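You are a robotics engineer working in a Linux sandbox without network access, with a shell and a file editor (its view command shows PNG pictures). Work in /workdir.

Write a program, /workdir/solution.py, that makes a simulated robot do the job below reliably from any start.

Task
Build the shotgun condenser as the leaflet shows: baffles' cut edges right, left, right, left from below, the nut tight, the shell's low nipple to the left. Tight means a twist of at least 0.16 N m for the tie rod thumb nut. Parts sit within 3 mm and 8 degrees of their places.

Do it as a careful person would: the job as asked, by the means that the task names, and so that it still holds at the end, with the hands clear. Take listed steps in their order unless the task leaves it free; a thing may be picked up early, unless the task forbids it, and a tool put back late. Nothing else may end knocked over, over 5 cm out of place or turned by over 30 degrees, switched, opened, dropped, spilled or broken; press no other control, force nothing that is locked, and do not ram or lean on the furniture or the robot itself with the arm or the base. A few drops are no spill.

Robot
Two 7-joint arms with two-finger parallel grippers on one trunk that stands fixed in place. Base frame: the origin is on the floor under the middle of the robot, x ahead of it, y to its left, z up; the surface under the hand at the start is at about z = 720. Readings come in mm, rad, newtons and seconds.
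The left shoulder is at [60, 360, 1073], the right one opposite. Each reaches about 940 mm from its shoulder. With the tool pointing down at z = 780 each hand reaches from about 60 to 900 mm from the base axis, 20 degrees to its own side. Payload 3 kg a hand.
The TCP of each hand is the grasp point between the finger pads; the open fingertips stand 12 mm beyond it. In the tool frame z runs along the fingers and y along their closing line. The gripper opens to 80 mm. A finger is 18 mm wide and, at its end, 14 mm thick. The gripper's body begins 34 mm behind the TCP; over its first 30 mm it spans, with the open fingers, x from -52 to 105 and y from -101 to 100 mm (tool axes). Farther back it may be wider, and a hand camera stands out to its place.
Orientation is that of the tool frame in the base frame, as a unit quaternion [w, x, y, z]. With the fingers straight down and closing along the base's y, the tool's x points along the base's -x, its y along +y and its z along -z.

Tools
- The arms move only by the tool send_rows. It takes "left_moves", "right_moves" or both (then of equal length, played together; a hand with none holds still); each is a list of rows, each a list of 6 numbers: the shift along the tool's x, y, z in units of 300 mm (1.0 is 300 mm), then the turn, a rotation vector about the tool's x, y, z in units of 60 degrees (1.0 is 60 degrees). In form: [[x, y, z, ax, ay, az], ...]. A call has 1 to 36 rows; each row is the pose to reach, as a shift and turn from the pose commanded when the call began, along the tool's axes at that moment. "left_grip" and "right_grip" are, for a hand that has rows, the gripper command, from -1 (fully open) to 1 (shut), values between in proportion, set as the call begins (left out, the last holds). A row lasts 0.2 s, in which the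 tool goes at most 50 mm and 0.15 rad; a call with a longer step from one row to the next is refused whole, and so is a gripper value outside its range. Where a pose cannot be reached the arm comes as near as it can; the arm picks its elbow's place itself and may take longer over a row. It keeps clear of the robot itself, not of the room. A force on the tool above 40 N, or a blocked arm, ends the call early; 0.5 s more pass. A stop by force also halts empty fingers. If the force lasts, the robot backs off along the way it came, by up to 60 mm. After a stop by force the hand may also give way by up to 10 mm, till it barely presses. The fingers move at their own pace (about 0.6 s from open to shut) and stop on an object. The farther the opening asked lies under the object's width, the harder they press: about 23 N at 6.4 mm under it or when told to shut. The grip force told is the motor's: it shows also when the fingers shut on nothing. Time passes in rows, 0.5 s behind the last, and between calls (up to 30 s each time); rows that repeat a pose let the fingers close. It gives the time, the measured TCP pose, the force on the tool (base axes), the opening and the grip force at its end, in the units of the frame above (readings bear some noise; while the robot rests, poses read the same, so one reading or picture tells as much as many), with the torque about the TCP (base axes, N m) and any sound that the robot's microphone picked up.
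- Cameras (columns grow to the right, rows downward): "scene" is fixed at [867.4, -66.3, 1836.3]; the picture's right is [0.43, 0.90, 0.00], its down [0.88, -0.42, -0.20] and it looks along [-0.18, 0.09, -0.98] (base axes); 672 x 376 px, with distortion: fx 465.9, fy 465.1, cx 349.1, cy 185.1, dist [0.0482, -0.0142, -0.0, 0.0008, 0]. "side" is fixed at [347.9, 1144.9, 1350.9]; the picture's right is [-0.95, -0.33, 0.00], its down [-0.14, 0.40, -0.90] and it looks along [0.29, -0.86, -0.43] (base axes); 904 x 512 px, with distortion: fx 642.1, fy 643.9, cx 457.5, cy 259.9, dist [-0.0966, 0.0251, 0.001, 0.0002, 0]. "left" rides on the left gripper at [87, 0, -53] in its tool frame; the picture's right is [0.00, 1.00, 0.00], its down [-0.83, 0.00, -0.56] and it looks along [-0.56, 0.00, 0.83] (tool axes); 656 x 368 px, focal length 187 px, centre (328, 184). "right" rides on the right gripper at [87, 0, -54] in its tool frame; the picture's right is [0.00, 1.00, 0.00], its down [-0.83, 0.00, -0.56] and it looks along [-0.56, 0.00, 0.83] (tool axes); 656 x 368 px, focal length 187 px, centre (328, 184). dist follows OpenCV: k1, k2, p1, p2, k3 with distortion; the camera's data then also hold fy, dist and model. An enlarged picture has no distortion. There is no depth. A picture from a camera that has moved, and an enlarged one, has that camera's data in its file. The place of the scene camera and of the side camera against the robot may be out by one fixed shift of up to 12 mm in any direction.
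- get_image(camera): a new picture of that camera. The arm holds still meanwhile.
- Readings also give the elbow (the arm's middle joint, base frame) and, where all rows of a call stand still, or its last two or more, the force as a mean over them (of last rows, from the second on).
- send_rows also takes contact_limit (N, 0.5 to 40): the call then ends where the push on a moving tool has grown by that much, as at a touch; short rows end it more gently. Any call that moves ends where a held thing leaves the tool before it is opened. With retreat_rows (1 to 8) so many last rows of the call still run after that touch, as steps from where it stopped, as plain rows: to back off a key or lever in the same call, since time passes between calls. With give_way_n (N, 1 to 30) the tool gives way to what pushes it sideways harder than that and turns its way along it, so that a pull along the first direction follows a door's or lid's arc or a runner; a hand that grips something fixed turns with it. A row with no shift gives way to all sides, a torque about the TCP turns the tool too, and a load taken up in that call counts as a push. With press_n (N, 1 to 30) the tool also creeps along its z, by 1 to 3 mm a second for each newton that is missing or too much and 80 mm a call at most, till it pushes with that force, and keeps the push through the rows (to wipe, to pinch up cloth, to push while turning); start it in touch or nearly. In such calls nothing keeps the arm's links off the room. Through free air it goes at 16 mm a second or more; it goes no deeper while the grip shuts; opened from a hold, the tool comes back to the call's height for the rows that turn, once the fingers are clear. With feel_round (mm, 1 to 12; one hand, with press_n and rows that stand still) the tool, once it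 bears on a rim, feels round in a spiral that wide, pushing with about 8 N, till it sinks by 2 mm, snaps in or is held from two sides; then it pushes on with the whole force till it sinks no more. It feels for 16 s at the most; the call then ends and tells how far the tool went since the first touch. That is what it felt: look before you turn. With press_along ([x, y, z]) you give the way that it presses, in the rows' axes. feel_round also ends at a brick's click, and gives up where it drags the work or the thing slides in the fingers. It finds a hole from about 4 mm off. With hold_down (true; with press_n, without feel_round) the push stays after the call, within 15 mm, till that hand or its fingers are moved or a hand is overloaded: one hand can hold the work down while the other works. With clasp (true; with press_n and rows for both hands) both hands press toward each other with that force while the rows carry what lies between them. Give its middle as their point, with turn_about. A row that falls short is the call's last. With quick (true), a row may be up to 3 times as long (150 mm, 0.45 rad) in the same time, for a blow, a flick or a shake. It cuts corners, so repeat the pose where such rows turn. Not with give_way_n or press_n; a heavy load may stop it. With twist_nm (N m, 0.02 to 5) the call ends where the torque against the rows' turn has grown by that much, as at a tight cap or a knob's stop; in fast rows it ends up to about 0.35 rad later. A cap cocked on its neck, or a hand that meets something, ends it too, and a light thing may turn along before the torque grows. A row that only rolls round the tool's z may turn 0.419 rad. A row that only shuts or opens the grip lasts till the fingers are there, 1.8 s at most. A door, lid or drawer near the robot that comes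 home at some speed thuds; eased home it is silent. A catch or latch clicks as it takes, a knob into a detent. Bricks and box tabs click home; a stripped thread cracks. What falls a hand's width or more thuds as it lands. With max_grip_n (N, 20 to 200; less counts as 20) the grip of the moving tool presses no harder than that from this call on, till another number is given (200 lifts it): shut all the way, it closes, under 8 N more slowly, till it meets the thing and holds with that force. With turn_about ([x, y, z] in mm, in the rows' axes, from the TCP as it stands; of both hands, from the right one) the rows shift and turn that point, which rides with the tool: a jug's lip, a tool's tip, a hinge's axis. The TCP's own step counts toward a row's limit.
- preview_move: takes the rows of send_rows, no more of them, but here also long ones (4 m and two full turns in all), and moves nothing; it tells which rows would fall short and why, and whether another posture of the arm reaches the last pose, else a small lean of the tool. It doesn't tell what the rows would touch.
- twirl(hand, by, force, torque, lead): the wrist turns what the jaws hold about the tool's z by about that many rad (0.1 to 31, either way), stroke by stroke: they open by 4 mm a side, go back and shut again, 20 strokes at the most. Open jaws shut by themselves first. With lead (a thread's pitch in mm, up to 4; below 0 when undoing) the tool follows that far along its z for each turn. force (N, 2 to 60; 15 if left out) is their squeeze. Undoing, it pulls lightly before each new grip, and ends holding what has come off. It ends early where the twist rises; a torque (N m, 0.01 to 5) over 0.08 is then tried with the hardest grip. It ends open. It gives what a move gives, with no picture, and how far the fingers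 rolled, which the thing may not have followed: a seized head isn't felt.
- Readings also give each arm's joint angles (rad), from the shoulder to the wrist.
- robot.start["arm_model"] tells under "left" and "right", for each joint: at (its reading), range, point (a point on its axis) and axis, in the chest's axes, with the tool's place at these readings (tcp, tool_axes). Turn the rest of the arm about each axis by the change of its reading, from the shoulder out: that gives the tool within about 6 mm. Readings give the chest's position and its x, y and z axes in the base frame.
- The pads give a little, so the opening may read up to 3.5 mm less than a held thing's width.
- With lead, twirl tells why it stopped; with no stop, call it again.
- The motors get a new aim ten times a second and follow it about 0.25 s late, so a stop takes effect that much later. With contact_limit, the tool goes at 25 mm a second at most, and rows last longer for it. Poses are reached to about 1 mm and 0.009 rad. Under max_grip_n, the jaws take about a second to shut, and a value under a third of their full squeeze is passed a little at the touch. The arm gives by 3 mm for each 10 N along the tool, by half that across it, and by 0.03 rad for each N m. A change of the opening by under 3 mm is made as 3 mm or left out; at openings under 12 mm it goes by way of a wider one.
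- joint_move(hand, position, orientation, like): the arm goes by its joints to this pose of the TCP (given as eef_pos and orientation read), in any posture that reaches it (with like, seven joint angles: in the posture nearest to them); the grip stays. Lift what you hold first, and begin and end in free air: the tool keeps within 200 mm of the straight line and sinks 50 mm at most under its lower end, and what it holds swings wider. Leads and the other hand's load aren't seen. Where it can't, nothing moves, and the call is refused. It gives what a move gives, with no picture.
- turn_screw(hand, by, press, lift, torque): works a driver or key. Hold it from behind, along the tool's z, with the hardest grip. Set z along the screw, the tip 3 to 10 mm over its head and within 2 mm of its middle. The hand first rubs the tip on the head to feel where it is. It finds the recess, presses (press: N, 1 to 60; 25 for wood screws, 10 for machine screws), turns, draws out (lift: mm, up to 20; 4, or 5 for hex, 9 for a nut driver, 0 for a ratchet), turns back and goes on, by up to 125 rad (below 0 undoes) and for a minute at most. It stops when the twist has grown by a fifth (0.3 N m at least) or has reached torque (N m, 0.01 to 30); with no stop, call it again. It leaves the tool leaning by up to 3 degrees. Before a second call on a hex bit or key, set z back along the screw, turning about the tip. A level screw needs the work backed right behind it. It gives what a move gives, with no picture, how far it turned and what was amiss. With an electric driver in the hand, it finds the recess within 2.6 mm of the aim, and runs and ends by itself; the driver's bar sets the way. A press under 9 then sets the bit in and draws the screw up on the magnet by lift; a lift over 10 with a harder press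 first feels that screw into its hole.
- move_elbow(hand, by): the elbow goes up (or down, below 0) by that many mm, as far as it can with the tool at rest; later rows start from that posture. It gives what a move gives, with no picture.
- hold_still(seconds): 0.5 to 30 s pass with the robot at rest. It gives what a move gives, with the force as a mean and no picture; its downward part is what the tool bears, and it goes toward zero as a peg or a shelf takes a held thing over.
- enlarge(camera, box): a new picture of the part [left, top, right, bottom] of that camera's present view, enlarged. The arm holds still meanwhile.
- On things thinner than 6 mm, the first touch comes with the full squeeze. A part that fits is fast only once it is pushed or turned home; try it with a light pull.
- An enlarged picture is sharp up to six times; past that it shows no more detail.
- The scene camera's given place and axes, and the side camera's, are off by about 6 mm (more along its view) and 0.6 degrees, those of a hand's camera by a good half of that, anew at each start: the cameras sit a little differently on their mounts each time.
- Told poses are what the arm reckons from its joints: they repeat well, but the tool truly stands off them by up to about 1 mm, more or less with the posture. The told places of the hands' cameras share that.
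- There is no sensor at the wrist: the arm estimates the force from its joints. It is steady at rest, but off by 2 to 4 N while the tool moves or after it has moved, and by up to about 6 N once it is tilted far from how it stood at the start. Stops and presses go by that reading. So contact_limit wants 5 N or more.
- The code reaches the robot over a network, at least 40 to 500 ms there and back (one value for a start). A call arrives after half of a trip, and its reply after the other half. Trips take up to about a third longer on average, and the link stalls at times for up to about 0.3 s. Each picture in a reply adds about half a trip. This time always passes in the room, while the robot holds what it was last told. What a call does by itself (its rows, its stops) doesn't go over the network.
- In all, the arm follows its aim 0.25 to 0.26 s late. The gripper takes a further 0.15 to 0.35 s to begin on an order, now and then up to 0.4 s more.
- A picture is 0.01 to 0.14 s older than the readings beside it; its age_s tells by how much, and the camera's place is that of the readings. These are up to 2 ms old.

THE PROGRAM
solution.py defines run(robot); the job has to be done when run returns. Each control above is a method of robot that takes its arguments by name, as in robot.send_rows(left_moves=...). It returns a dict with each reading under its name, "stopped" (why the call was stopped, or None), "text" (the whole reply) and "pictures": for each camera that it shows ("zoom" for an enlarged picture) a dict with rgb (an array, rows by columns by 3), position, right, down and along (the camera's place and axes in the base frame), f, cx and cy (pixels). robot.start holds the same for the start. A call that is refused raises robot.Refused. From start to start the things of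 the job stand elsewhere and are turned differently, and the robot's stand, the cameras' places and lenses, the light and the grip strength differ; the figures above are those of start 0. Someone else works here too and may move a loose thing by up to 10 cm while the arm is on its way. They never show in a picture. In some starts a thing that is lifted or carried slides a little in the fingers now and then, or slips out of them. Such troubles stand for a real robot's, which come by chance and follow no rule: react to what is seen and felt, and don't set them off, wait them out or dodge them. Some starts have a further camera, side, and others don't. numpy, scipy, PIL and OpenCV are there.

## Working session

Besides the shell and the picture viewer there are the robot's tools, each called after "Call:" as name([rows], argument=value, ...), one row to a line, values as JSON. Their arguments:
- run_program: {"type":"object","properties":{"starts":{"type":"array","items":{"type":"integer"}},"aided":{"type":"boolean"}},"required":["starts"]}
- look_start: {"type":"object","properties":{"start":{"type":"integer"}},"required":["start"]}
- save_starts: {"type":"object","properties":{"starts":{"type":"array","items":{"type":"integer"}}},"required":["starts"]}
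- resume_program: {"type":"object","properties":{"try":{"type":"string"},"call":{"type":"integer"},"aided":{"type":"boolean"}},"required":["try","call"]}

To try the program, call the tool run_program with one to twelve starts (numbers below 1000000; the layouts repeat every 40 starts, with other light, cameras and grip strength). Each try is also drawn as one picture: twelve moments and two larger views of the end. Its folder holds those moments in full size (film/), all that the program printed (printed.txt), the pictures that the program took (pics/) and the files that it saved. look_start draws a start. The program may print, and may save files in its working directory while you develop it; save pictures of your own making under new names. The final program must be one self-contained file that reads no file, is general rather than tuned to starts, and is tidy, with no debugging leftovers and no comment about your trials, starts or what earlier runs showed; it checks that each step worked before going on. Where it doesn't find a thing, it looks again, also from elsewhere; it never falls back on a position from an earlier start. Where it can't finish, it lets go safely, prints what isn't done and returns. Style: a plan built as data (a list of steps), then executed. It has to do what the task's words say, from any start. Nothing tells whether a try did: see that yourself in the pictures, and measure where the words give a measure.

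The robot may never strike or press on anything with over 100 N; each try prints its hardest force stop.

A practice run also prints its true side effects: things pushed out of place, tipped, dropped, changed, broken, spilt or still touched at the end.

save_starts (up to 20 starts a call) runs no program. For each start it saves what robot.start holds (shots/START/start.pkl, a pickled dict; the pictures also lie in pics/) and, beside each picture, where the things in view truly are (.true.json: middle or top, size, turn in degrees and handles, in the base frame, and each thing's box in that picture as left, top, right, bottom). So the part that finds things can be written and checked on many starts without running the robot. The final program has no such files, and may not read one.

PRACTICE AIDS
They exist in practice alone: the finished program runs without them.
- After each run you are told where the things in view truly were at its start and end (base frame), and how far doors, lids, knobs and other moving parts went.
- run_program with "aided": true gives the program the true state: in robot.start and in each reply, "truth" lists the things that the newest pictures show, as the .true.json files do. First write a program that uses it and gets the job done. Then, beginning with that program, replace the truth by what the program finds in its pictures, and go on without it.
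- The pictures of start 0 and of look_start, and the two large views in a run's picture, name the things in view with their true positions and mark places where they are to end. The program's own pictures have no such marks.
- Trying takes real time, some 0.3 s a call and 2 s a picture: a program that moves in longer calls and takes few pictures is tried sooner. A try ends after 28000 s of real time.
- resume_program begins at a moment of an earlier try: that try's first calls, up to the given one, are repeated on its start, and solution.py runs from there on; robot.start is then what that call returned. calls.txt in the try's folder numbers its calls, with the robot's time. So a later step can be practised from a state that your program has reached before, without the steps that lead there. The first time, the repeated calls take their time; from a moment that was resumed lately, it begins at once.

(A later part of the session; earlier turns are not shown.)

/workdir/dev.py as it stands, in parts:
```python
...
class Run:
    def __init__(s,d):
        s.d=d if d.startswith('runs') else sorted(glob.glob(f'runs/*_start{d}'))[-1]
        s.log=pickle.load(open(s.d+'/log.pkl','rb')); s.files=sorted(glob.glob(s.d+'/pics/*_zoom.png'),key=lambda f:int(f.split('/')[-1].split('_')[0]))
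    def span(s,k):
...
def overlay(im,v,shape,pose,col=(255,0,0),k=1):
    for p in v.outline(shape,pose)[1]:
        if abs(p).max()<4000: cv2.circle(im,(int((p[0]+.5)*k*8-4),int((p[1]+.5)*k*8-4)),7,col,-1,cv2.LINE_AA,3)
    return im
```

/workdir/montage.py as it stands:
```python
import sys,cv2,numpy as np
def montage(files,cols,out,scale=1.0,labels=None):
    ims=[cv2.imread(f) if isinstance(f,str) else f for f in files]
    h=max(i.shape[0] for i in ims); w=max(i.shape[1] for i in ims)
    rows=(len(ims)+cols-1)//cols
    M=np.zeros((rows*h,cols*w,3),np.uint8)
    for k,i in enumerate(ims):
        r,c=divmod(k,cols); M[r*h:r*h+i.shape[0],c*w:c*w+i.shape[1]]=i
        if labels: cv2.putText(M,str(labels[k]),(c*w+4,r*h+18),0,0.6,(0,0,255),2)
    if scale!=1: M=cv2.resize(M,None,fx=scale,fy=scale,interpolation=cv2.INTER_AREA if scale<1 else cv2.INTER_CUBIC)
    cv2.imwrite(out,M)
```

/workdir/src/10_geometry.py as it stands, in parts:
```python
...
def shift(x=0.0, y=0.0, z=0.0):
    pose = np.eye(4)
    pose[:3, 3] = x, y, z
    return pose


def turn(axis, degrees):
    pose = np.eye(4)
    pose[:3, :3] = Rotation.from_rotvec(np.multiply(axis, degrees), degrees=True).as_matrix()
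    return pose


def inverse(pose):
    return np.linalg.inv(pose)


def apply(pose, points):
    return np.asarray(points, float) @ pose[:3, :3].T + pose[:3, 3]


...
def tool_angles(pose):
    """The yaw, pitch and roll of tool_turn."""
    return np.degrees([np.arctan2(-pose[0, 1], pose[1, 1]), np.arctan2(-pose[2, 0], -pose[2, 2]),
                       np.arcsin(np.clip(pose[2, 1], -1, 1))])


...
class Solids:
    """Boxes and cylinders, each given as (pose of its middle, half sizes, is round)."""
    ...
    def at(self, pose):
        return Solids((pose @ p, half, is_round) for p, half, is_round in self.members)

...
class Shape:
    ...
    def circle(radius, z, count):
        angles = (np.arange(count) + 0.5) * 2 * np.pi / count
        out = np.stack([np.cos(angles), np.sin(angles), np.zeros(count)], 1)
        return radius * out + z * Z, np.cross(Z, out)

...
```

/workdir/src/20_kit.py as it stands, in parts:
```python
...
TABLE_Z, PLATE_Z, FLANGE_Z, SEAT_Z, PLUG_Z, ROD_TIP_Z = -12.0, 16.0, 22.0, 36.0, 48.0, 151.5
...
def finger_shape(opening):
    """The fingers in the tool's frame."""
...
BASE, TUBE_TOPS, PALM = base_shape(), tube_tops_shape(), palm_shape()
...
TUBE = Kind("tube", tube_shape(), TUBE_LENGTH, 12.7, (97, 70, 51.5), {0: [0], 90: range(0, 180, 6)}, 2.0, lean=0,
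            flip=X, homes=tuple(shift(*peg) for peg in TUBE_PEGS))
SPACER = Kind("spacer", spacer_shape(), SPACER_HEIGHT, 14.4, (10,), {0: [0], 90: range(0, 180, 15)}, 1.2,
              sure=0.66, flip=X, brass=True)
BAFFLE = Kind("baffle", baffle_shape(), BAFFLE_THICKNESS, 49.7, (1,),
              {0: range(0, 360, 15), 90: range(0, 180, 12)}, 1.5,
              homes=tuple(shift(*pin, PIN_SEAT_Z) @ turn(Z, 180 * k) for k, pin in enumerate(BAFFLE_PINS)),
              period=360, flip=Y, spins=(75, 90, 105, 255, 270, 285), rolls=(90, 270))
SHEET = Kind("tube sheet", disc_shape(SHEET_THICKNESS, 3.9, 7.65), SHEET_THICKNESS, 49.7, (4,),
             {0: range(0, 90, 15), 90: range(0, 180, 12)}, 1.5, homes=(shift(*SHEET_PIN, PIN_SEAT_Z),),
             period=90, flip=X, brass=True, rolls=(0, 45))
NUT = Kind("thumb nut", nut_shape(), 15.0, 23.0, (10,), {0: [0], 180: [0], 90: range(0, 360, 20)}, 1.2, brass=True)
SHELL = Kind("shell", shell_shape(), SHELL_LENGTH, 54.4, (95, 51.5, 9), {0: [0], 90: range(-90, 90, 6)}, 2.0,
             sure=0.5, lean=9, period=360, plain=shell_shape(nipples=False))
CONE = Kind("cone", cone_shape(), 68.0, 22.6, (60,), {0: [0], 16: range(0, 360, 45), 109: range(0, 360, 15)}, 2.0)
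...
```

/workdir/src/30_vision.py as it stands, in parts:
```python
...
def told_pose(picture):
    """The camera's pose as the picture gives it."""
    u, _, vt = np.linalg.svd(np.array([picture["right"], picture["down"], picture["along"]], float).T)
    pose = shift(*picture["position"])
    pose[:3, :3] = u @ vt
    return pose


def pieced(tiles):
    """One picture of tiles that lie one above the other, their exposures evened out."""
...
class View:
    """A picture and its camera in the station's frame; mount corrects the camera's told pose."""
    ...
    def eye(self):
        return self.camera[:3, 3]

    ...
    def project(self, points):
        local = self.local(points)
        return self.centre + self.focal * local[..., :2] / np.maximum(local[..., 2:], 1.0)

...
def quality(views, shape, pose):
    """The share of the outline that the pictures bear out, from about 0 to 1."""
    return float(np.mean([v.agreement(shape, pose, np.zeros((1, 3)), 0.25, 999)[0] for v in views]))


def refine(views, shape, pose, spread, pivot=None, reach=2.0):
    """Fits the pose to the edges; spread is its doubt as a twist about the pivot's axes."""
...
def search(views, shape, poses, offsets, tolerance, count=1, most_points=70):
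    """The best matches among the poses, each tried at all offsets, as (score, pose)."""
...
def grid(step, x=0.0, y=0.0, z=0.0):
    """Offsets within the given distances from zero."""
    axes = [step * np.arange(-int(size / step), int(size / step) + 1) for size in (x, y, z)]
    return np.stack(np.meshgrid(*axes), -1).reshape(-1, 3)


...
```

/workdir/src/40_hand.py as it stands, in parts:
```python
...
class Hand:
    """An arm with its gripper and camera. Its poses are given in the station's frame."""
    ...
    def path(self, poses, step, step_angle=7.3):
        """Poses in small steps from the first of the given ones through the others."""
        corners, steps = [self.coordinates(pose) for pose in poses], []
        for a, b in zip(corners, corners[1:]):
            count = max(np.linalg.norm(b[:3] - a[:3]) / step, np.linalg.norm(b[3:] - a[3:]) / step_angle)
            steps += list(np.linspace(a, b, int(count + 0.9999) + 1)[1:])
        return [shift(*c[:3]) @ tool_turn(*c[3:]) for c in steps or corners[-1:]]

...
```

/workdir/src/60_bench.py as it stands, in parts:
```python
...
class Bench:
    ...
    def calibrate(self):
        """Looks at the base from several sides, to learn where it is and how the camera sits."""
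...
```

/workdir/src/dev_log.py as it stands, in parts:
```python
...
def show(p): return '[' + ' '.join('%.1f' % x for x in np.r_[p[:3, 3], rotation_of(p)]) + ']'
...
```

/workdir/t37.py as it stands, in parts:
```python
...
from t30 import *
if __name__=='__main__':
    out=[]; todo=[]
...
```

```bash
cd /workdir && cat > fin.py <<'EOF'
from dev import *
def pics_of(d):
    calls=[l.split() for l in open(d+'/calls.txt')]
    en=[int(c[0]) for c in calls if c[3]=='enlarge']
    files=sorted(glob.glob(d+'/pics/*_zoom.png'),key=lambda f:int(f.split('/')[-1].split('_')[0]))
    assert len(en)==len(files),(len(en),len(files))
    return dict(zip(en,files))
def picture(P,calls):
    F=[P[c] for c in calls]; p=json.load(open(F[-1][:-3]+'json')); p['cy']=json.load(open(F[0][:-3]+'json'))['cy']
    p['rgb']=pieced([cv2.imread(f)[:,:,::-1] for f in F]); return p
def bgr(p): return p['rgb'].clip(0,255).astype(np.uint8)[:,:,::-1].copy()
if __name__=='__main__':
    d='runs/'+sys.argv[1].replace('/','_start'); P=pics_of(d); ims=[]
    for a in sys.argv[2:]:
        r=[int(x) for x in a.split('-')]; ims.append(bgr(picture(P,range(r[0],r[-1]+1))))
    H=max(i.shape[0] for i in ims); ims=[np.pad(i,((0,H-i.shape[0]),(0,0),(0,0))) for i in ims]
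    montage(ims,3,'v/a.png',0.8,sys.argv[2:])
EOF
python3 fin.py 023/30 322-324 326 329-331
```

```text
(no output)
```

View /workdir/v/a.png

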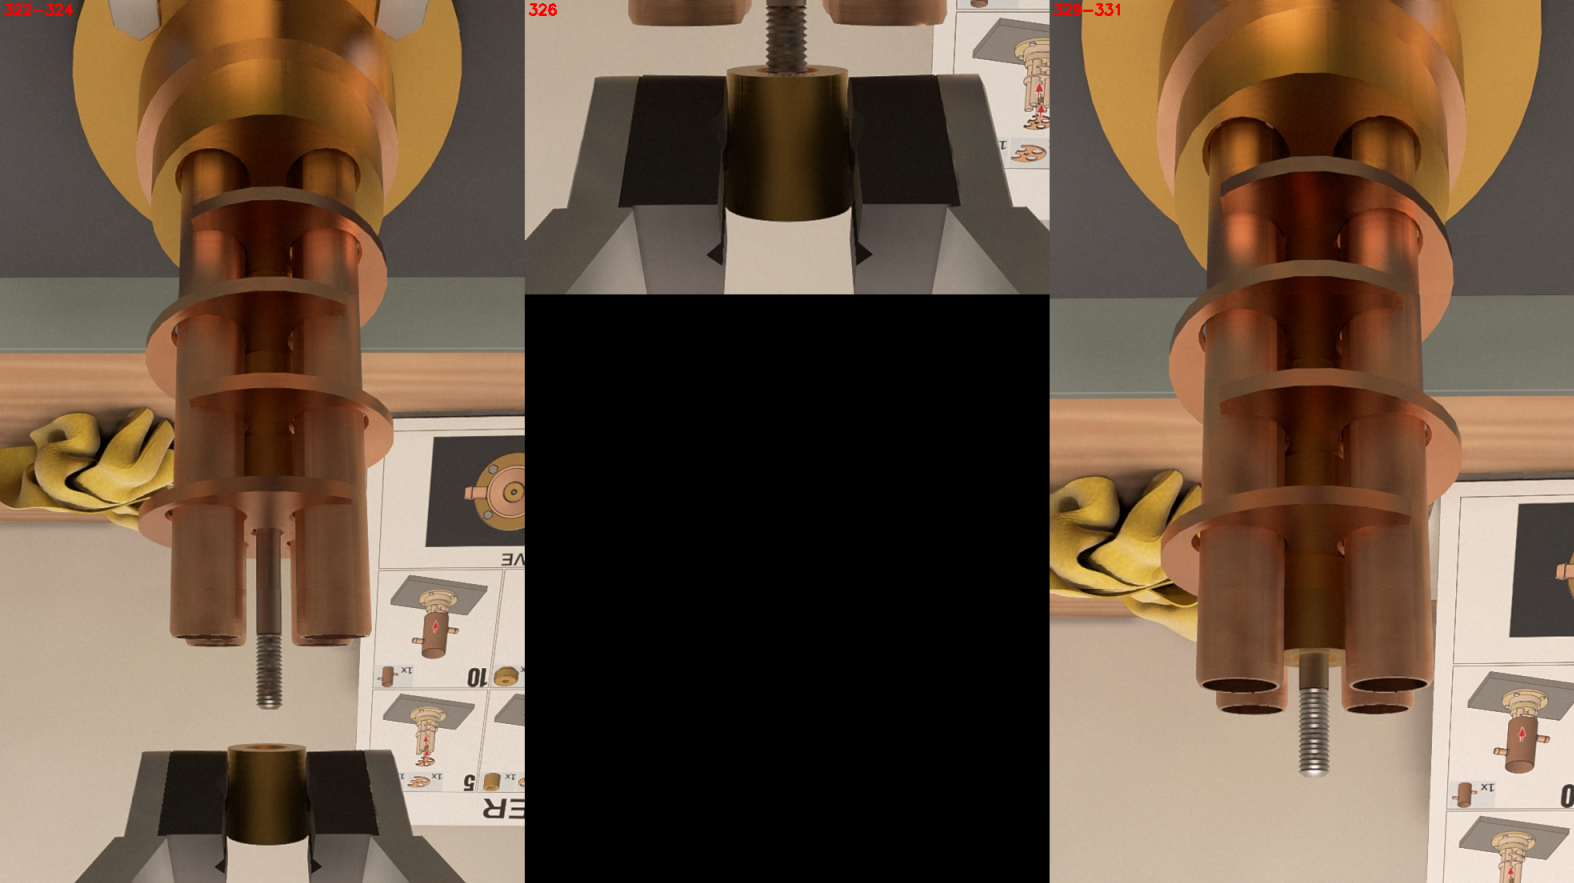

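```bash
cd /workdir && python3 - <<'EOF'
calls=[l.split() for l in open('runs/023_start36/calls.txt')]
s=''
for c in calls:
    s+= {'enlarge':'e','send_rows':'\n%s:S'%c[0] if False else ' S%s '%c[0],'hold_still':' HOLD%s\n'%c[0],'twirl':' T '}.get(c[3],c[3])
print(s)
EOF
```

```text
 S1  S2 e S4 e S6 e S8 e S10 e S12 e S14 eeeeeeeeeeeeeee S30 e S32 e S34 eeeeeee S42 eeeeeeeee S52  S53 e S55 e S57 e S59 e S61 eeee S66 eeee S71 eeeeeeeeeeeeee S86 e S88  S89  S90 eee S94 eee S98 eee S102 ee S105  S106 eee S110 e S112  S113  S114 eee S118 eee S122 eee S126 eeeeeeee HOLD135
 S136  S137  S138 eee S142 eee S146 eee S150 eee S154 ee S157  S158 eee S162 e S164  S165  S166 eee S170 eee S174 eee S178 eee S182 ee S185  S186 eee S190 e S192  S193  S194 eee S198 eee S202 eee S206 ee S209  S210 eee S214 e S216  S217  S218 eeeeee S225  S226 eee HOLD230
 S231  S232  S233 eee S237  S238 eee S242 eee S246 ee S249  S250 eee S254 e S256  S257  S258 eeeee HOLD264
 S265  S266  S267 eeeee S273 eee S277 eee S281 eee S285 eee S289  S290  S291 eee S295 e S297  S298  S299 eee S303 eee S307 eee S311 ee S314  S315 eee S319 e S321  S322  S323 eee S327 eee S331 eee S335 eee S339  S340  S341 eee S345 e S347 e S349  S350  S351 eee S355 eee S359 eee S363 ee S366  S367 eee S371 e S373  S374  S375 eeeee S381 eee S385 eee S389  S390  S391 eee S395 e S397  S398  S399 eee S403 eee S407 ee S410  S411 eee S415 e S417  S418  S419 eeeee HOLD425
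 S426  S427  S428 eeeee HOLD434
 S435  S436  S437 eeeee HOLD443
 S444  S445  S446  S447  S448  S449  S450 e S452 e S454  S455  S456 eee S460  S461  S462 eee S466 e S468  S469  S470 eee S474 eee S478 eee S482 ee S485  S486 eee S490  S491 e S493  S494  S495 eee S499 eee S503  S504  S505 eee S509 e S511  S512  S513 eee S517 eee S521 e S523  S524 eee S528 eee S532  T  S534  T  S536  T  S538  T  S540  T  S542  T  S544  S545  S546  S547  S548  S549  S550 eee S554 e S556  S557  S558 eee S562 eee S566  S567 ee S570  S571 ee S574 e S576  S577  S578 eee S582 eee S586 ee S589  S590 eee S594 
```

```bash
cd /workdir && python3 fin.py 023/36 127 128-130 219-221 259-261 420-422 438-440
```

```text
(no output)
```

View /workdir/v/a.png

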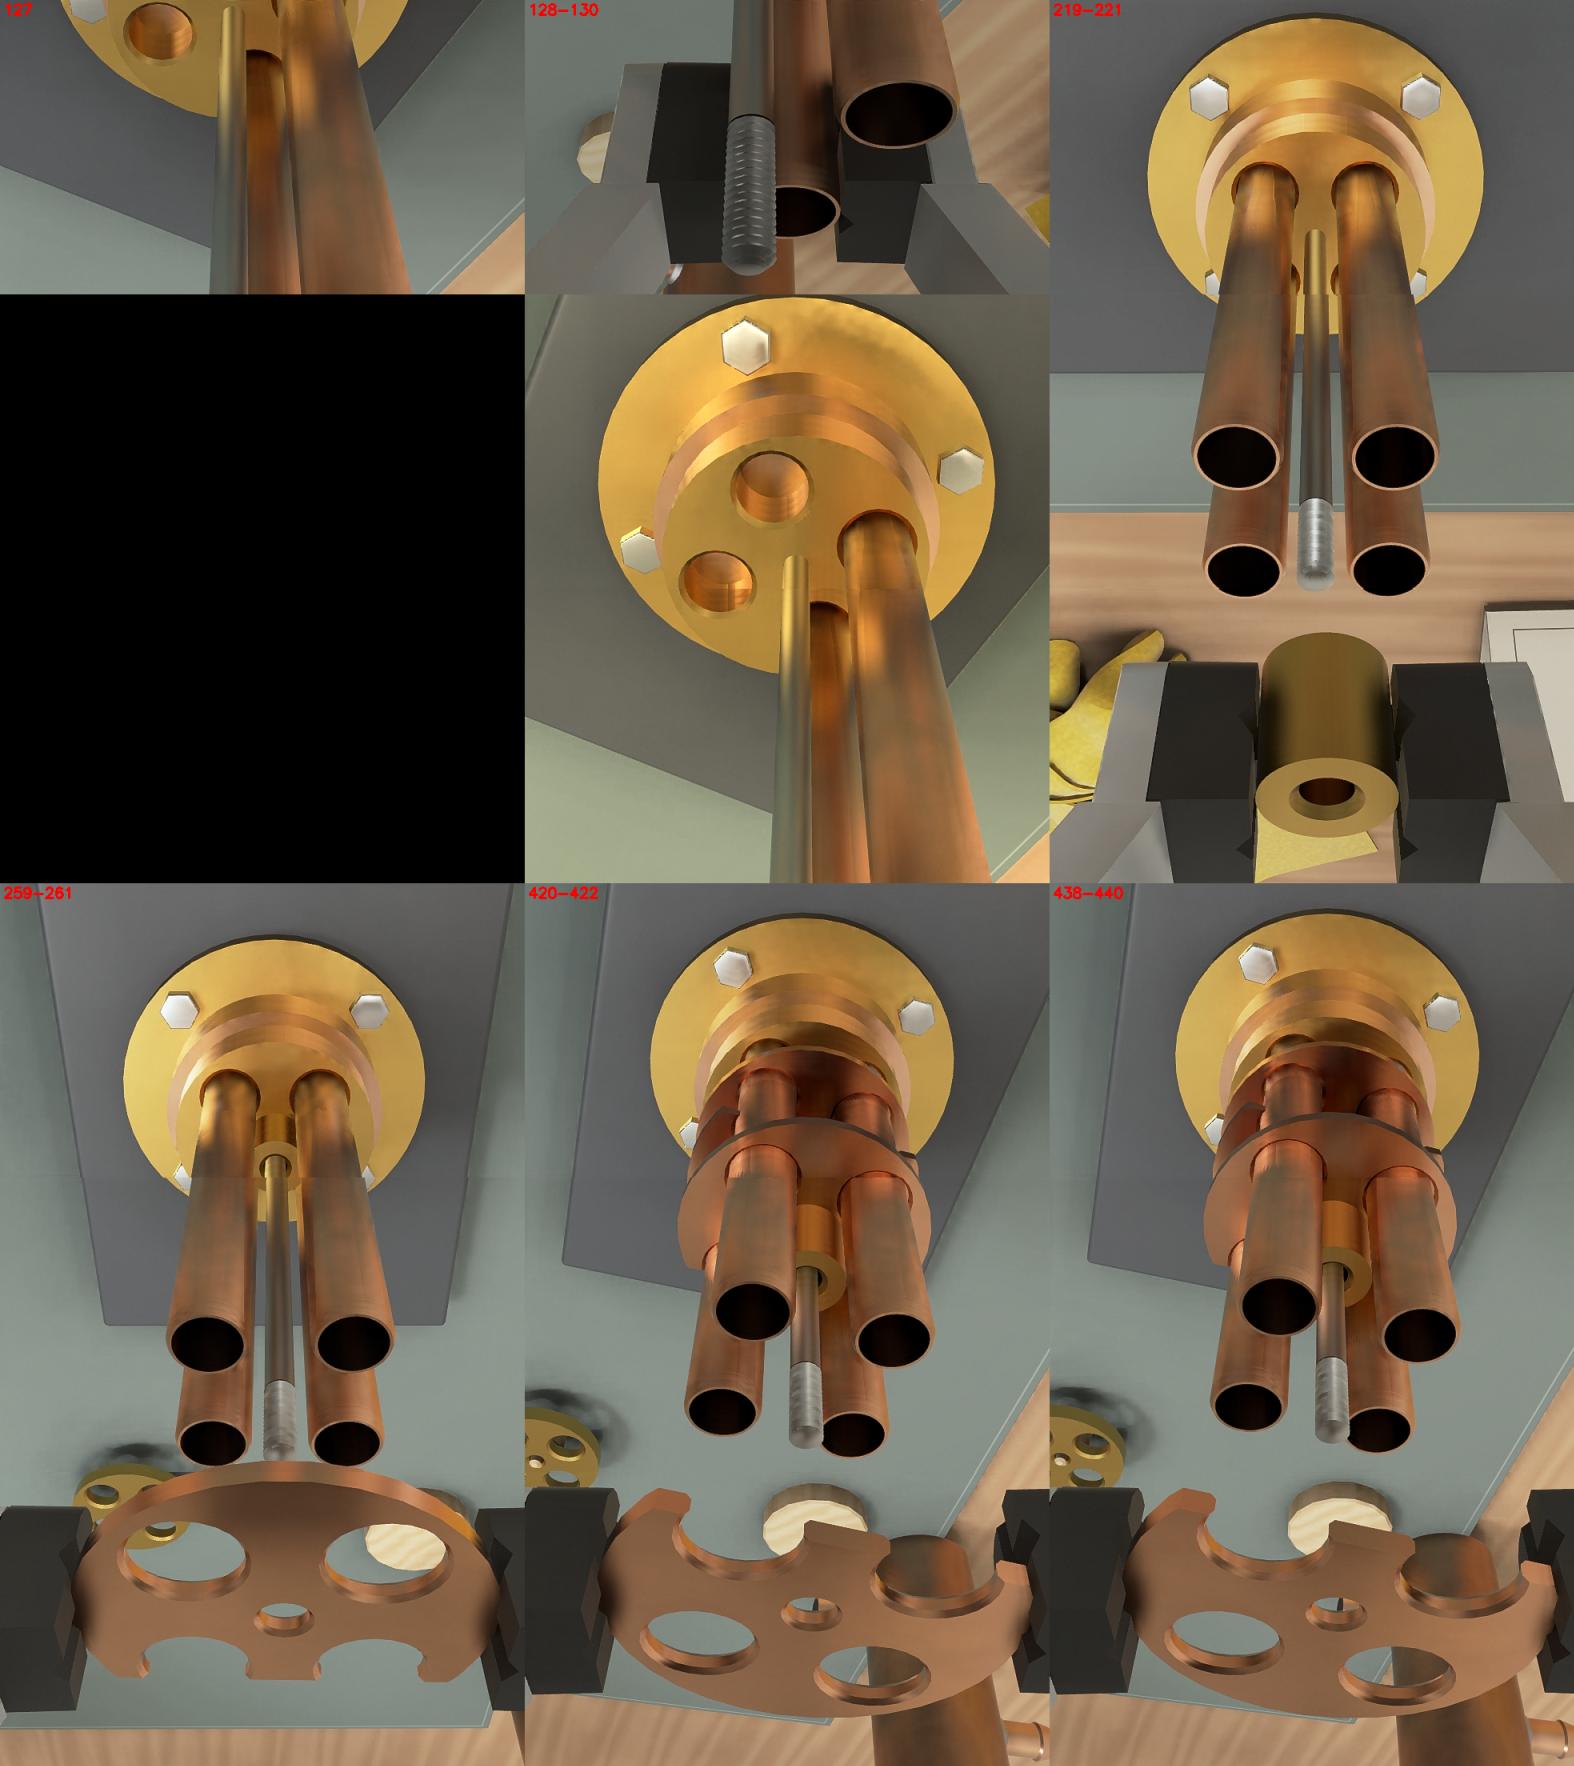

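```bash
cd /workdir && cat > t30.py <<'EOF'
from fin import *
d='runs/'+sys.argv[1].replace('/','_start'); P=pics_of(d); station=shift(*map(float,sys.argv[2].split(',')),732)
def cam_in_tool(side):
    import pickle
    st=pickle.load(open('shots/0/start.pkl','rb')); h=Hand(type('R',(),dict(start=st))(),side); return h.camera_in_tool
def view_of(calls,side,mount,gap=80,extra=Solids([])):
    p=picture(P,calls); tool=inverse(station)@told_pose(p)@inverse(cam_in_tool(side))
    return View(p,station,mount,extra+finger_shape(round(gap)).solids.at(tool)),tool,p
if __name__=='__main__':
    ims=[]
    for side,calls in (('right',(5,7,9,11)),('left',(54,56,58,60))):
        V=[view_of([c],side,np.eye(4)) for c in calls]; views=[v[0] for v in V]
        pose,mount=calibrate(views,np.eye(4)); print(side,show(pose),show(mount),[round(quality([v],BASE,pose),2) for v in views])
        for v,t,p in V: ims.append(overlay(bgr(p),v,BASE,pose))
    montage(ims,4,'v/a.png',0.7)
EOF
python3 t30.py 023/36 685,-95; cat runs/023_start36/pics/000_left.json
```

```text
right [-0.   0.8  0.7 -0.1 -0.1 -0.3] [ 2.7  4.7 -4.6 -0.1 -1.   0. ] [0.84, 0.78, 0.86, 0.81]
left [-0.3  0.7  0.3 -0.2  0.2 -0.3] [ 2.3 -0.4  0.   0.2 -0.6 -0.1] [0.82, 0.79, 0.74, 0.8]
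{"position": [436.8, 263.2, 1112.6], "right": [-0.0017, 1.0, 0.001], "down": [0.8266, 0.0009, 0.5628], "along": [0.5628, 0.0018, -0.8266], "f": 186.7, "cx": 328.0, "cy": 184.0, "age_s": 0.093}
```

View /workdir/v/a.png

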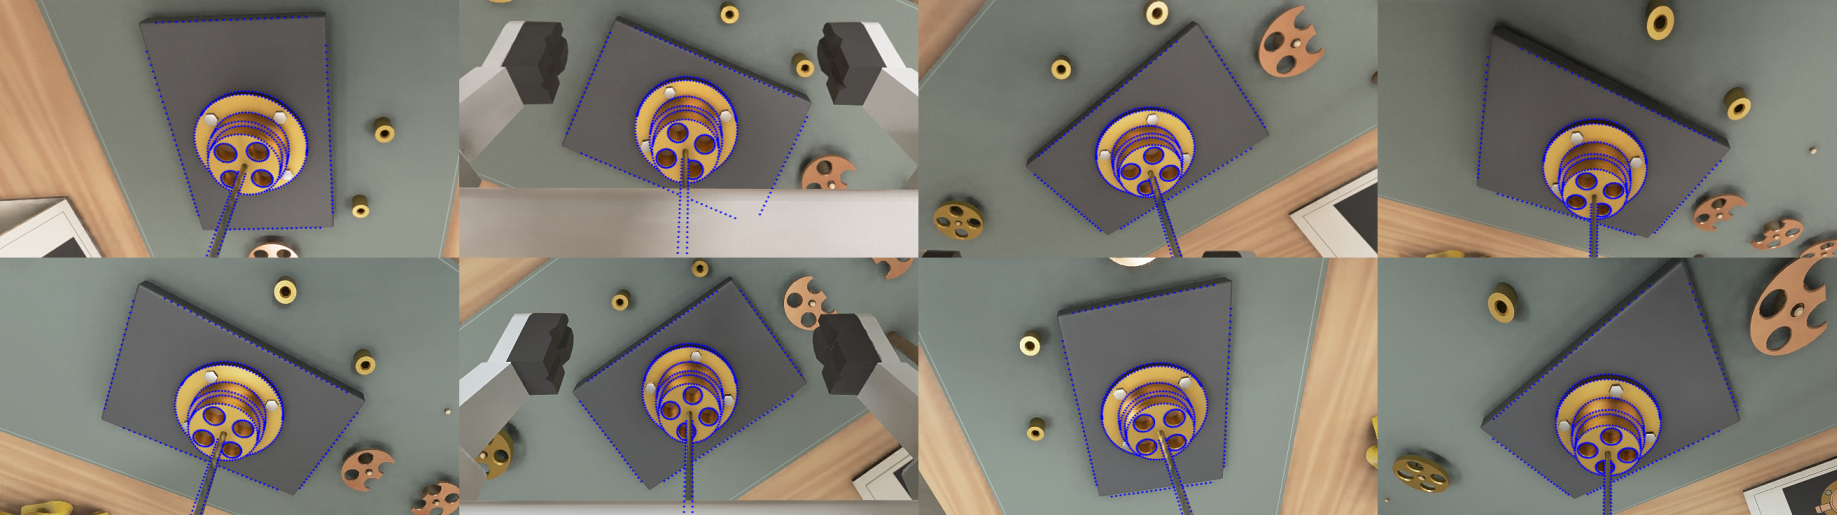

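```bash
cd /workdir && grep -n "def finger_shape" -A28 src/20_kit.py && cat > t31.py <<'EOF'
import sys; sys.argv=['','023/36','685,-95']
from t30 import *
V=[view_of([c],'left',np.eye(4))[0] for c in (54,56,58,60)]; pose,mount=calibrate(V,np.eye(4))
import t30; t30.station=station@pose
ims=[]
for calls,kind,gap in (((219,220,221),SPACER,12),((259,260,261),BAFFLE,48),((420,421,422),BAFFLE,48)):
    v,tool,p=view_of(calls,'left',mount,gap)
    print('tool',tool[:3,3],tool_angles(tool))
    best=[]
    for yaw in ([0] if kind is SPACER else range(0,360,15)):
        rough=shift(*apply(tool,4*Z))@turn(Z,yaw)@shift(z=-kind.grips[0])
        best+=search([v],kind.body,[rough],grid(1,8,8,10),1.0,most_points=150)
    s,r=max(best,key=lambda m:m[0]); f=refine([v],kind.body,r,(3,3,3,4,4,4))
    print(s,quality([v],kind.body,f),'grip point in tool',apply(inverse(tool)@f,kind.grips[0]*Z),show(f))
    b=refine([v],BASE,np.eye(4),(0.7,0.7,0.5,0.07,0.07,0.15),shift(z=PLUG_Z),2.0); print('base',show(b),quality([v],BASE,b))
    im=overlay(bgr(p),v,kind.body,f); overlay(im,v,BASE,np.eye(4),(0,255,0))
    for q in v.project(apply(tool,finger_shape(gap).cloud)): cv2.circle(im,tuple(int(x) for x in q),2,(0,0,255),-1)
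    ims.append(im)
montage(ims,3,'v/a.png',0.8)
EOF
python3 t31.py
```

```text
109:def finger_shape(opening):
110-    """The fingers in the tool's frame."""
111-    shape = Shape()
112-    for side in (-1, 1):
113-        inner = side * opening / 2
114-        shape.box((-9, 9), (inner, inner + side * 14), (-7, 12), spacing=6)
115-        shape.box((-10, 10), (inner + side * 6, inner + side * 21), (-16, -7), spacing=10)
116-        shape.box((-11, 11), (inner + side * 3, inner + side * 27), (-34, -16), spacing=10)
117-    return shape
118-
119-
120-def palm_shape():
121-    """The gripper's body, its camera and the wrist in the tool's frame, with some room to spare."""
122-    return (Shape().box((-25, 25), (-105, 105), (-105, -31)).box((-59, 35), (-27, 27), (-105, -48))
123-            .box((22, 117), (-23, 23), (-120, -52)).box((-65, 65), (-65, 65), (-270, -105), spacing=60))
124-
125-
126-def snag_shape(opening):
127-    """Where something must be that has stopped the fingertips."""
128-    shape = Shape()
129-    for side in (-1, 1):
130-        shape.box((-9, 9), (side * opening / 2, side * (opening / 2 + 14)), (12, 16))
131-    return shape
132-
133-
134-BASE, TUBE_TOPS, PALM = base_shape(), tube_tops_shape(), palm_shape()
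135-GROUND = BASE.joined(fixtures_shape())
136-
137-
tool [ -1.96   1.5  181.54] [-0.11  0.12 -0.16]
0.9363483190536499 0.8687783479690552 grip point in tool [0.76 2.07 3.47] [ -2.7   3.4 168.1  -0.9   0.1  -0. ]
base [ 0.6  0.6 -0.1 -0.2  0.  -0.2] 0.5489180684089661
tool [  0.33   0.83 176.85] [-89.68   0.07   0.36]
0.6341277360916138 0.707206130027771 grip point in tool [-0.27  2.    1.45] [  2.3   0.6 174.4  -0.7  -0.9 179.8]
base [ 0.5 -0.5  0.2  0.   0.2  0. ] 0.5329098701477051
tool [  0.29   1.37 176.85] [-74.89   0.19   0.38]
0.5750764012336731 0.7136348485946655 grip point in tool [-0.83  2.11  0.31] [  2.6   1.1 175.6   0.9  -2.2  -0.9]
base [ 1.2 -0.2 -0.  -0.   0.2  0. ] 0.43774116039276123
```

View /workdir/v/a.png

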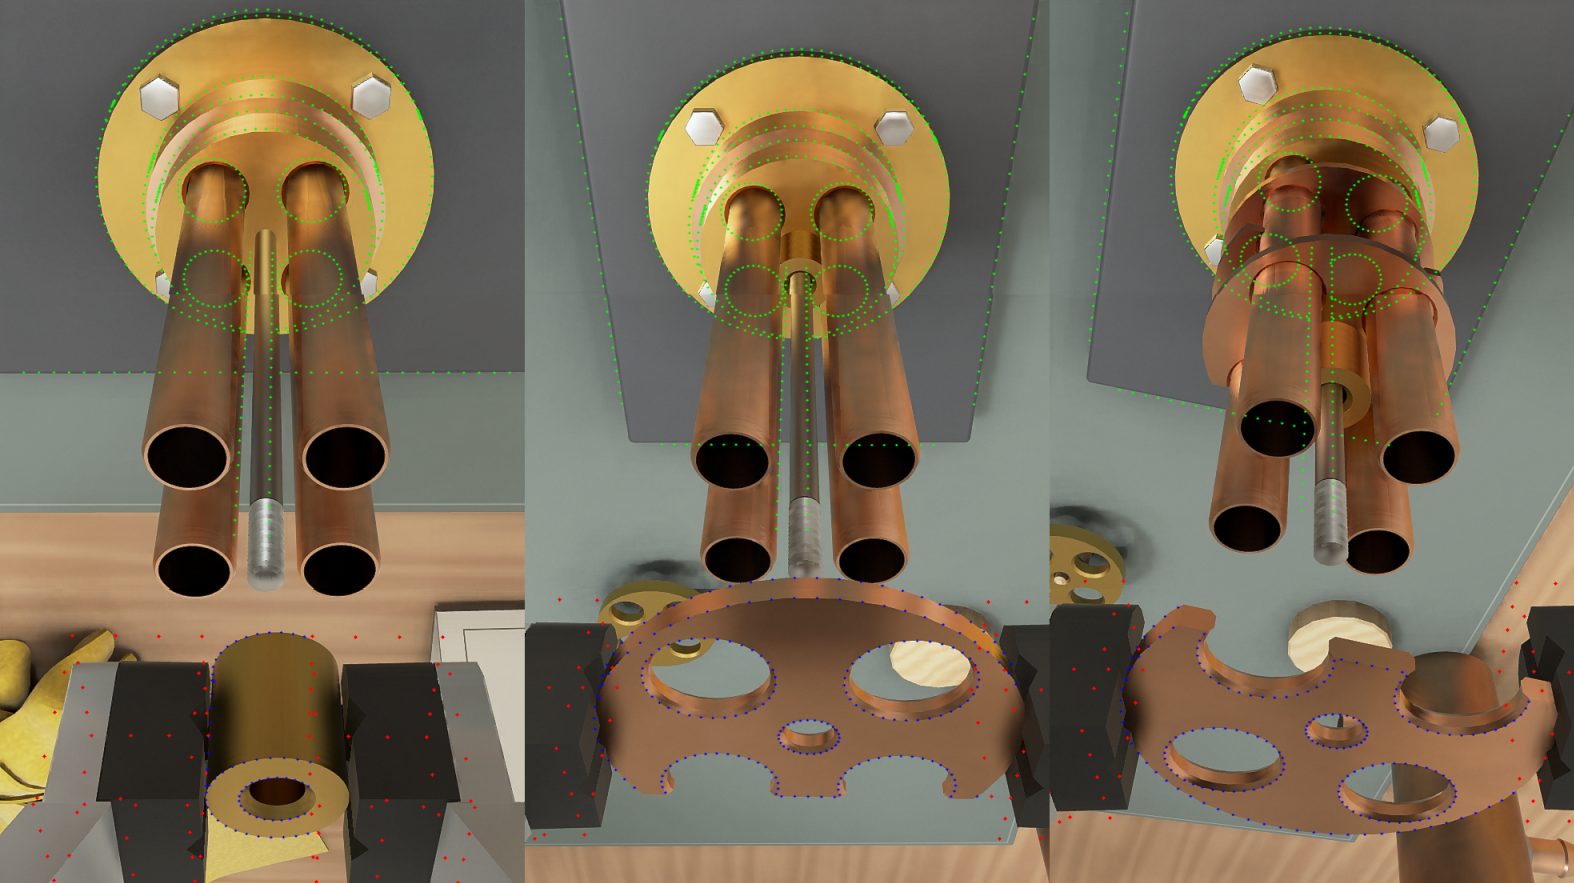

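```bash
cd /workdir && cat > t32.py <<'EOF'
from dev import *
import re,os
KINDS={k.name:k for k in (TUBE,SPACER,BAFFLE,SHEET,NUT,SHELL,CONE)}
for d in sorted(glob.glob('runs/01[4-9]_start*')+glob.glob('runs/022_start*')):
    if not os.path.exists(d+'/log.pkl'): continue
    try: log=pickle.load(open(d+'/log.pkl','rb'))
    except Exception: continue
    out=[]
    for side in ('left','right'):
        ys=[];m=None
        for l in log:
            e=l['extra']
            if l['side']==side and 'held' in e and 'assembly' in e and l['gap']<KINDS[e['held'][0]].width+1:
                k=KINDS[e['held'][0]]; ys.append(apply(inverse(l['pose'])@e['held'][1],k.grips[0]*Z)[1]); m=l['mount']
        if ys: out.append(f"{side} {show(m)} y {np.median(ys):5.2f} sd {np.std(ys):.2f} n{len(ys)}")
    print(d[5:],' | '.join(out))
EOF
python3 t32.py
```

```text
014_start11 left [-1.4  2.1  6.6  0.1  0.3 -0.2] y  0.27 sd 0.02 n24 | right [-1.8  0.8  2.9 -0.1 -0.2 -0.1] y -0.01 sd 0.02 n6
014_start12 left [ 2.1 -2.1 -2.4 -0.4 -0.2  0.2] y  0.75 sd 0.02 n22 | right [ 0.1 -0.6 -1.1 -0.4 -0.5  0.2] y  1.86 sd 0.02 n7
014_start13 left [-1.4  1.9 -1.2 -0.4  0.  -0.4] y -0.18 sd 0.01 n22 | right [-6.2  1.7 -6.2  0.4  0.2 -0. ] y -0.21 sd 0.11 n8
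014_start14 left [-1.1  2.3  9.  -0.2  0.5 -0. ] y -0.44 sd 0.02 n20
014_start2 left [ 0.2  2.8  0.1 -0.  -0.  -0.2] y  0.39 sd 0.01 n6
014_start3 left [-2.3  0.1 -6.3 -0.  -0.1 -0. ] y -0.53 sd 5.49 n7
014_start56 left [-2.7 -0.2  6.8  0.3  0.  -0.2] y  0.50 sd 0.02 n21 | right [ 0.4 -1.3  1.  -0.4  0.2  0.1] y  0.32 sd 0.08 n9
014_start57 left [-2.  -1.4  0.1 -0.   0.3 -0.1] y  0.43 sd 0.01 n22 | right [-0.7 -1.1  0.4  0.  -0.   0.2] y  0.52 sd 0.04 n9
014_start6 left [-0.5 -1.6  5.3 -0.2 -0.1 -0.4] y -0.91 sd 0.03 n26 | right [ 1.1 -0.8  1.4  0.2 -0.9 -0.1] y  0.70 sd 0.54 n3
014_start7 left [ 2.6  1.   2.2  0.4 -0.3 -0.6] y  1.49 sd 0.28 n21 | right [-3.7 -2.6  5.4  0.3  0.1 -0.3] y  0.30 sd 0.56 n7
014_start8 left [-2.   2.8  0.5  0.2  0.1  0.3] y -0.31 sd 0.01 n20 | right [ 0.3 -0.9  9.  -0.4  0.1  0.1] y  0.25 sd 0.06 n6
014_start9 left [ 0.7 -4.4  0.4 -0.2 -0.3 -0.1] y  0.27 sd 0.03 n22 | right [ 4.9 -0.9  5.   0.  -0.3  0.1] y  0.95 sd 0.07 n7
015_start0 left [ 3.4 -1.7  1.1  0.1 -0.3 -0.2] y -0.10 sd 0.01 n22 | right [ 1.   1.9  8.6 -0.  -0.3 -0.4] y  0.36 sd 0.09 n6
015_start1 left [ 4.1  3.4 -1.1  0.  -0.1  0.4] y  1.40 sd 0.16 n22 | right [-1.7 -1.9  2.1  0.   0.2 -0. ] y  0.55 sd 0.05 n7
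015_start10 left [-4.1  2.  -0.1  0.1  0.   0.1] y  0.87 sd 0.01 n23
015_start14 left [-1.2  1.1  9.3 -0.3  0.5  0. ] y -0.53 sd 0.02 n22 | right [-1.7 -2.1  3.7  0.5 -0.2 -0.3] y  0.32 sd 0.01 n6
015_start16 left [ 2.5 -0.7 -4.6 -0.1  0.1 -0. ] y  0.05 sd 0.01 n22 | right [ 2.4  1.3 -3.8 -0.2  0.1  0.1] y  0.32 sd 0.06 n7
015_start2 left [ 0.6  2.1  0.2 -0.1 -0.  -0.3] y  0.69 sd 0.27 n22 | right [-1.8 -5.7  4.  -0.4  0.1 -0.1] y -0.16 sd 0.00 n2
015_start23 left [ 1.4 -1.9 -2.9  0.1  0.  -0.2] y  0.08 sd 0.01 n22 | right [-3.4 -1.4  2.2 -0.  -0.1 -0.2] y  0.45 sd 0.02 n7
015_start3 left [-2.2 -0.7 -6.1 -0.2 -0.1 -0. ] y -0.41 sd 4.61 n9
015_start4 left [-2.4  3.7  8.1 -0.   0.5 -0.2] y -0.53 sd 0.04 n21
015_start6 left [ 0.5 -1.6  5.4 -0.2 -0.2 -0.4] y -0.16 sd 0.04 n25 | right [-0.9 -1.   1.4  0.2 -0.5 -0.1] y  0.10 sd 0.42 n9
015_start7 left [ 1.2 -0.5  2.5  0.2 -0.1 -0.5] y  0.39 sd 0.21 n24
015_start8 left [-2.6  3.4  0.3  0.3  0.2  0.3] y -0.79 sd 0.04 n26 | right [-0.  -1.6  9.5 -0.5  0.1  0.1] y -0.06 sd 0.03 n8
016_start10 left [-4.1  1.9  0.   0.1  0.   0.2] y  0.82 sd 0.01 n21 | right [-2.4 -1.7 -2.2 -0.1  0.4  0. ] y -0.10 sd 0.01 n6
016_start15 left [ 1.   2.2  1.5 -0.4  0.  -0. ] y -0.37 sd 0.02 n23 | right [ 2.1 -1.   5.9 -0.2  0.1 -0.1] y -0.18 sd 0.06 n6
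016_start18 left [ 1.6  3.4 11.9 -0.4 -0.4 -0.1] y  0.98 sd 0.01 n22 | right [-0.8 -0.2 -1.8 -0.4 -0.1 -0.2] y  0.49 sd 0.03 n6
016_start2 left [ 0.3  2.1  0.  -0.2 -0.1 -0.2] y  0.37 sd 0.30 n23 | right [-1.1 -6.3  4.1 -0.5 -0.1  0. ] y  0.14 sd 0.40 n16
016_start20 left [ 1.3 -2.6  5.7 -0.1 -0.   0.3] y  1.17 sd 0.03 n24 | right [ 2.6 -0.2 -1.7 -0.4 -0.2 -0.2] y  0.70 sd 0.02 n8
016_start22 left [ 2.7 -2.1 -3.8 -0.3 -0.1 -0.1] y  0.50 sd 0.01 n22 | right [-4.7 -1.1 -8.9 -0.4 -0.1 -0.4] y  0.42 sd 0.01 n6
016_start24 left [-3.1  0.9  0.9  0.4  0.3  0. ] y -0.94 sd 0.01 n27 | right [ 0.6 -5.5  1.4 -0.2 -0.1 -0.1] y  0.17 sd 0.06 n7
016_start25 left [  4.    3.2 -10.1   0.2  -1.   -0.1] y  2.39 sd 0.14 n41 | right [ 0.2 -0.8 -2.2 -0.2 -0.2 -0.1] y -0.57 sd 0.02 n6
016_start26 left [-0.9  0.4  0.3 -0.   0.3 -0.1] y  0.49 sd 0.01 n22 | right [ 1.3 -0.6 10.9 -0.1 -0.2 -0.2] y  0.36 sd 0.03 n7
016_start27 left [-6.4 -0.5  1.  -0.6  0.7 -0.1] y -0.79 sd 4.67 n30 | right [-5.2 -1.1  2.8  0.1 -0.6 -0.4] y  0.79 sd 0.05 n10
016_start4 left [-1.1  5.3  6.5  0.4  0.2  0.1] y  0.07 sd 0.02 n22 | right [ 3.4  0.8 -3.1 -0.4  0.6 -0.3] y -0.03 sd 0.03 n6
016_start7 left [ 2.   0.   2.6  0.3 -0.3 -0.5] y  0.81 sd 0.20 n23
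019_start13 left [-2.8  1.8 -0.6 -0.4  0.3 -0.3] y -1.16 sd 0.02 n25 | right [-6.1  2.2 -6.1  0.5  0.2 -0.1] y -0.15 sd 0.09 n7
019_start2 left [ 1.6  2.5  0.2 -0.1 -0.3 -0.2] y  1.23 sd 4.20 n31
019_start28 left [ 3.9  0.4 -4.8  0.   0.  -0.2] y  0.54 sd 0.01 n26 | right [-0.3 -2.9  3.   0.   0.1 -0.2] y  0.58 sd 0.07 n9
019_start29 left [ 2.7  1.8  0.8  0.1 -0.  -0.1] y  1.05 sd 0.03 n23 | right [ 3.5 -1.  -3.7 -0.  -0.   0.1] y  0.35 sd 0.09 n6
019_start41 left [-1.7  1.8  0.5  0.2  0.5  0.3] y -1.06 sd 0.31 n36 | right [-2.5  1.6  3.9 -0.2 -0.3 -0.5] y -0.26 sd 0.02 n7
019_start43 left [-3.3  1.3  3.3  0.   0.2 -0.3] y -0.12 sd 0.01 n21 | right [-0.4 -0.1 -0.4 -0.2 -0.3  0.3] y  0.41 sd 0.08 n6
019_start45 left [ 1.7 -0.4 -0.4 -0.1  0.   0.1] y  0.82 sd 0.01 n23 | right [-0.6 -0.3  0.3  0.1 -0.1  0. ] y  1.12 sd 0.02 n6
019_start51 left [ 0.9 -0.2 -3.2  0.   0.3  0.5] y -1.23 sd 0.02 n23 | right [ 4.2  2.7 -7.2 -0.2 -0.7  0.5] y  1.38 sd 0.08 n6
019_start52 left [-4.2  2.5  3.6  0.3  0.  -0.1] y -0.13 sd 0.01 n22 | right [ 1.1 -2.9 -4.7 -0.1 -0.3  0.4] y  0.45 sd 0.09 n6
019_start59 left [ 0.1  2.5 -2.4 -0.1  0.2 -0.1] y  0.63 sd 0.02 n22 | right [-2.4  0.6 -0.4  0.1  0.   0. ] y -0.89 sd 0.02 n7
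019_start7 left [ 1.9  1.3  2.2  0.5 -0.3 -0.5] y  0.77 sd 2.98 n25 | right [-3.4 -3.3  5.4  0.2  0.  -0.2] y  0.50 sd 0.00 n1
019_start9 left [ 0.8 -2.6 -0.8  0.  -0.2 -0. ] y  0.31 sd 0.01 n21 | right [ 4.4 -0.8  4.6 -0.  -0.2  0.2] y  0.54 sd 0.04 n7
022_start10 left [-3.8  1.1  0.5  0.  -0.1  0.1] y  1.06 sd 0.30 n25 | right [-2.3 -1.5 -2.2 -0.   0.4 -0. ] y  0.01 sd 0.02 n7
022_start14 left [-1.3  1.3  8.9 -0.5  0.6  0.1] y -0.60 sd 4.23 n27 | right [-0.2 -3.1  3.5  0.3 -0.5 -0.2] y  1.21 sd 0.30 n9
022_start2 left [ 0.1  2.9  0.1 -0.   0.  -0.1] y  0.18 sd 0.02 n21 | right [-0.5 -4.9  3.7 -0.2 -0.2 -0. ] y  0.64 sd 0.02 n4
022_start3 left [-1.2  0.5 -6.4  0.1 -0.3 -0.1] y  0.18 sd 0.01 n20 | right [ 4.   0.3  0.9  0.  -0.1  0.4] y  0.70 sd 0.05 n9
022_start60 left [0.7 0.9 0.1 0.  0.1 0.1] y  0.20 sd 0.02 n25 | right [-0.1 -2.8  0.8 -0.3 -0.4  0.1] y  0.53 sd 0.01 n6
022_start61 left [-1.9  3.1  1.1  0.2  0.2 -0. ] y -1.15 sd 0.41 n35 | right [ 3.4 -1.2  0.6 -0.5 -0.3  0.1] y  0.69 sd 0.08 n8
022_start62 left [-1.6  0.8  0.2 -0.6  0.6  0.1] y  0.25 sd 0.02 n22 | right [ 3.5 -2.8 -0.5 -0.3  0.   0.1] y  0.33 sd 0.03 n8
022_start63 left [-2.9  2.  -3.  -0.2 -0.  -0.2] y -0.63 sd 0.01 n23 | right [ 2.4 -5.3 -0.9 -0.3  0.   0.1] y  0.39 sd 0.03 n7
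022_start64 left [-1.4  4.4  4.2  0.4  0.7 -0.6] y -1.76 sd 0.02 n27 | right [-3.1  1.3 -0.8 -0.5 -0.2  0.2] y -0.06 sd 0.10 n6
022_start65 left [ 3.8  3.8  0.8  0.1 -0.4  0.1] y  0.85 sd 0.06 n24 | right [-0.1 -2.4  1.1 -0.3  0.1  0.3] y  0.07 sd 0.09 n7
022_start66 left [ 2.3  0.4 -5.2 -0.1  0.   0.4] y  0.70 sd 0.01 n22 | right [ 1.5 -3.5 -0.5 -0.5 -0.3 -0.2] y  1.30 sd 0.08 n8
022_start67 left [ 0.8 -4.9 -1.6 -0.1 -0.3  0.3] y  1.17 sd 0.02 n25 | right [-0.4  0.8 -0.9 -0.3  0.1  0.2] y  0.11 sd 0.02 n7
```

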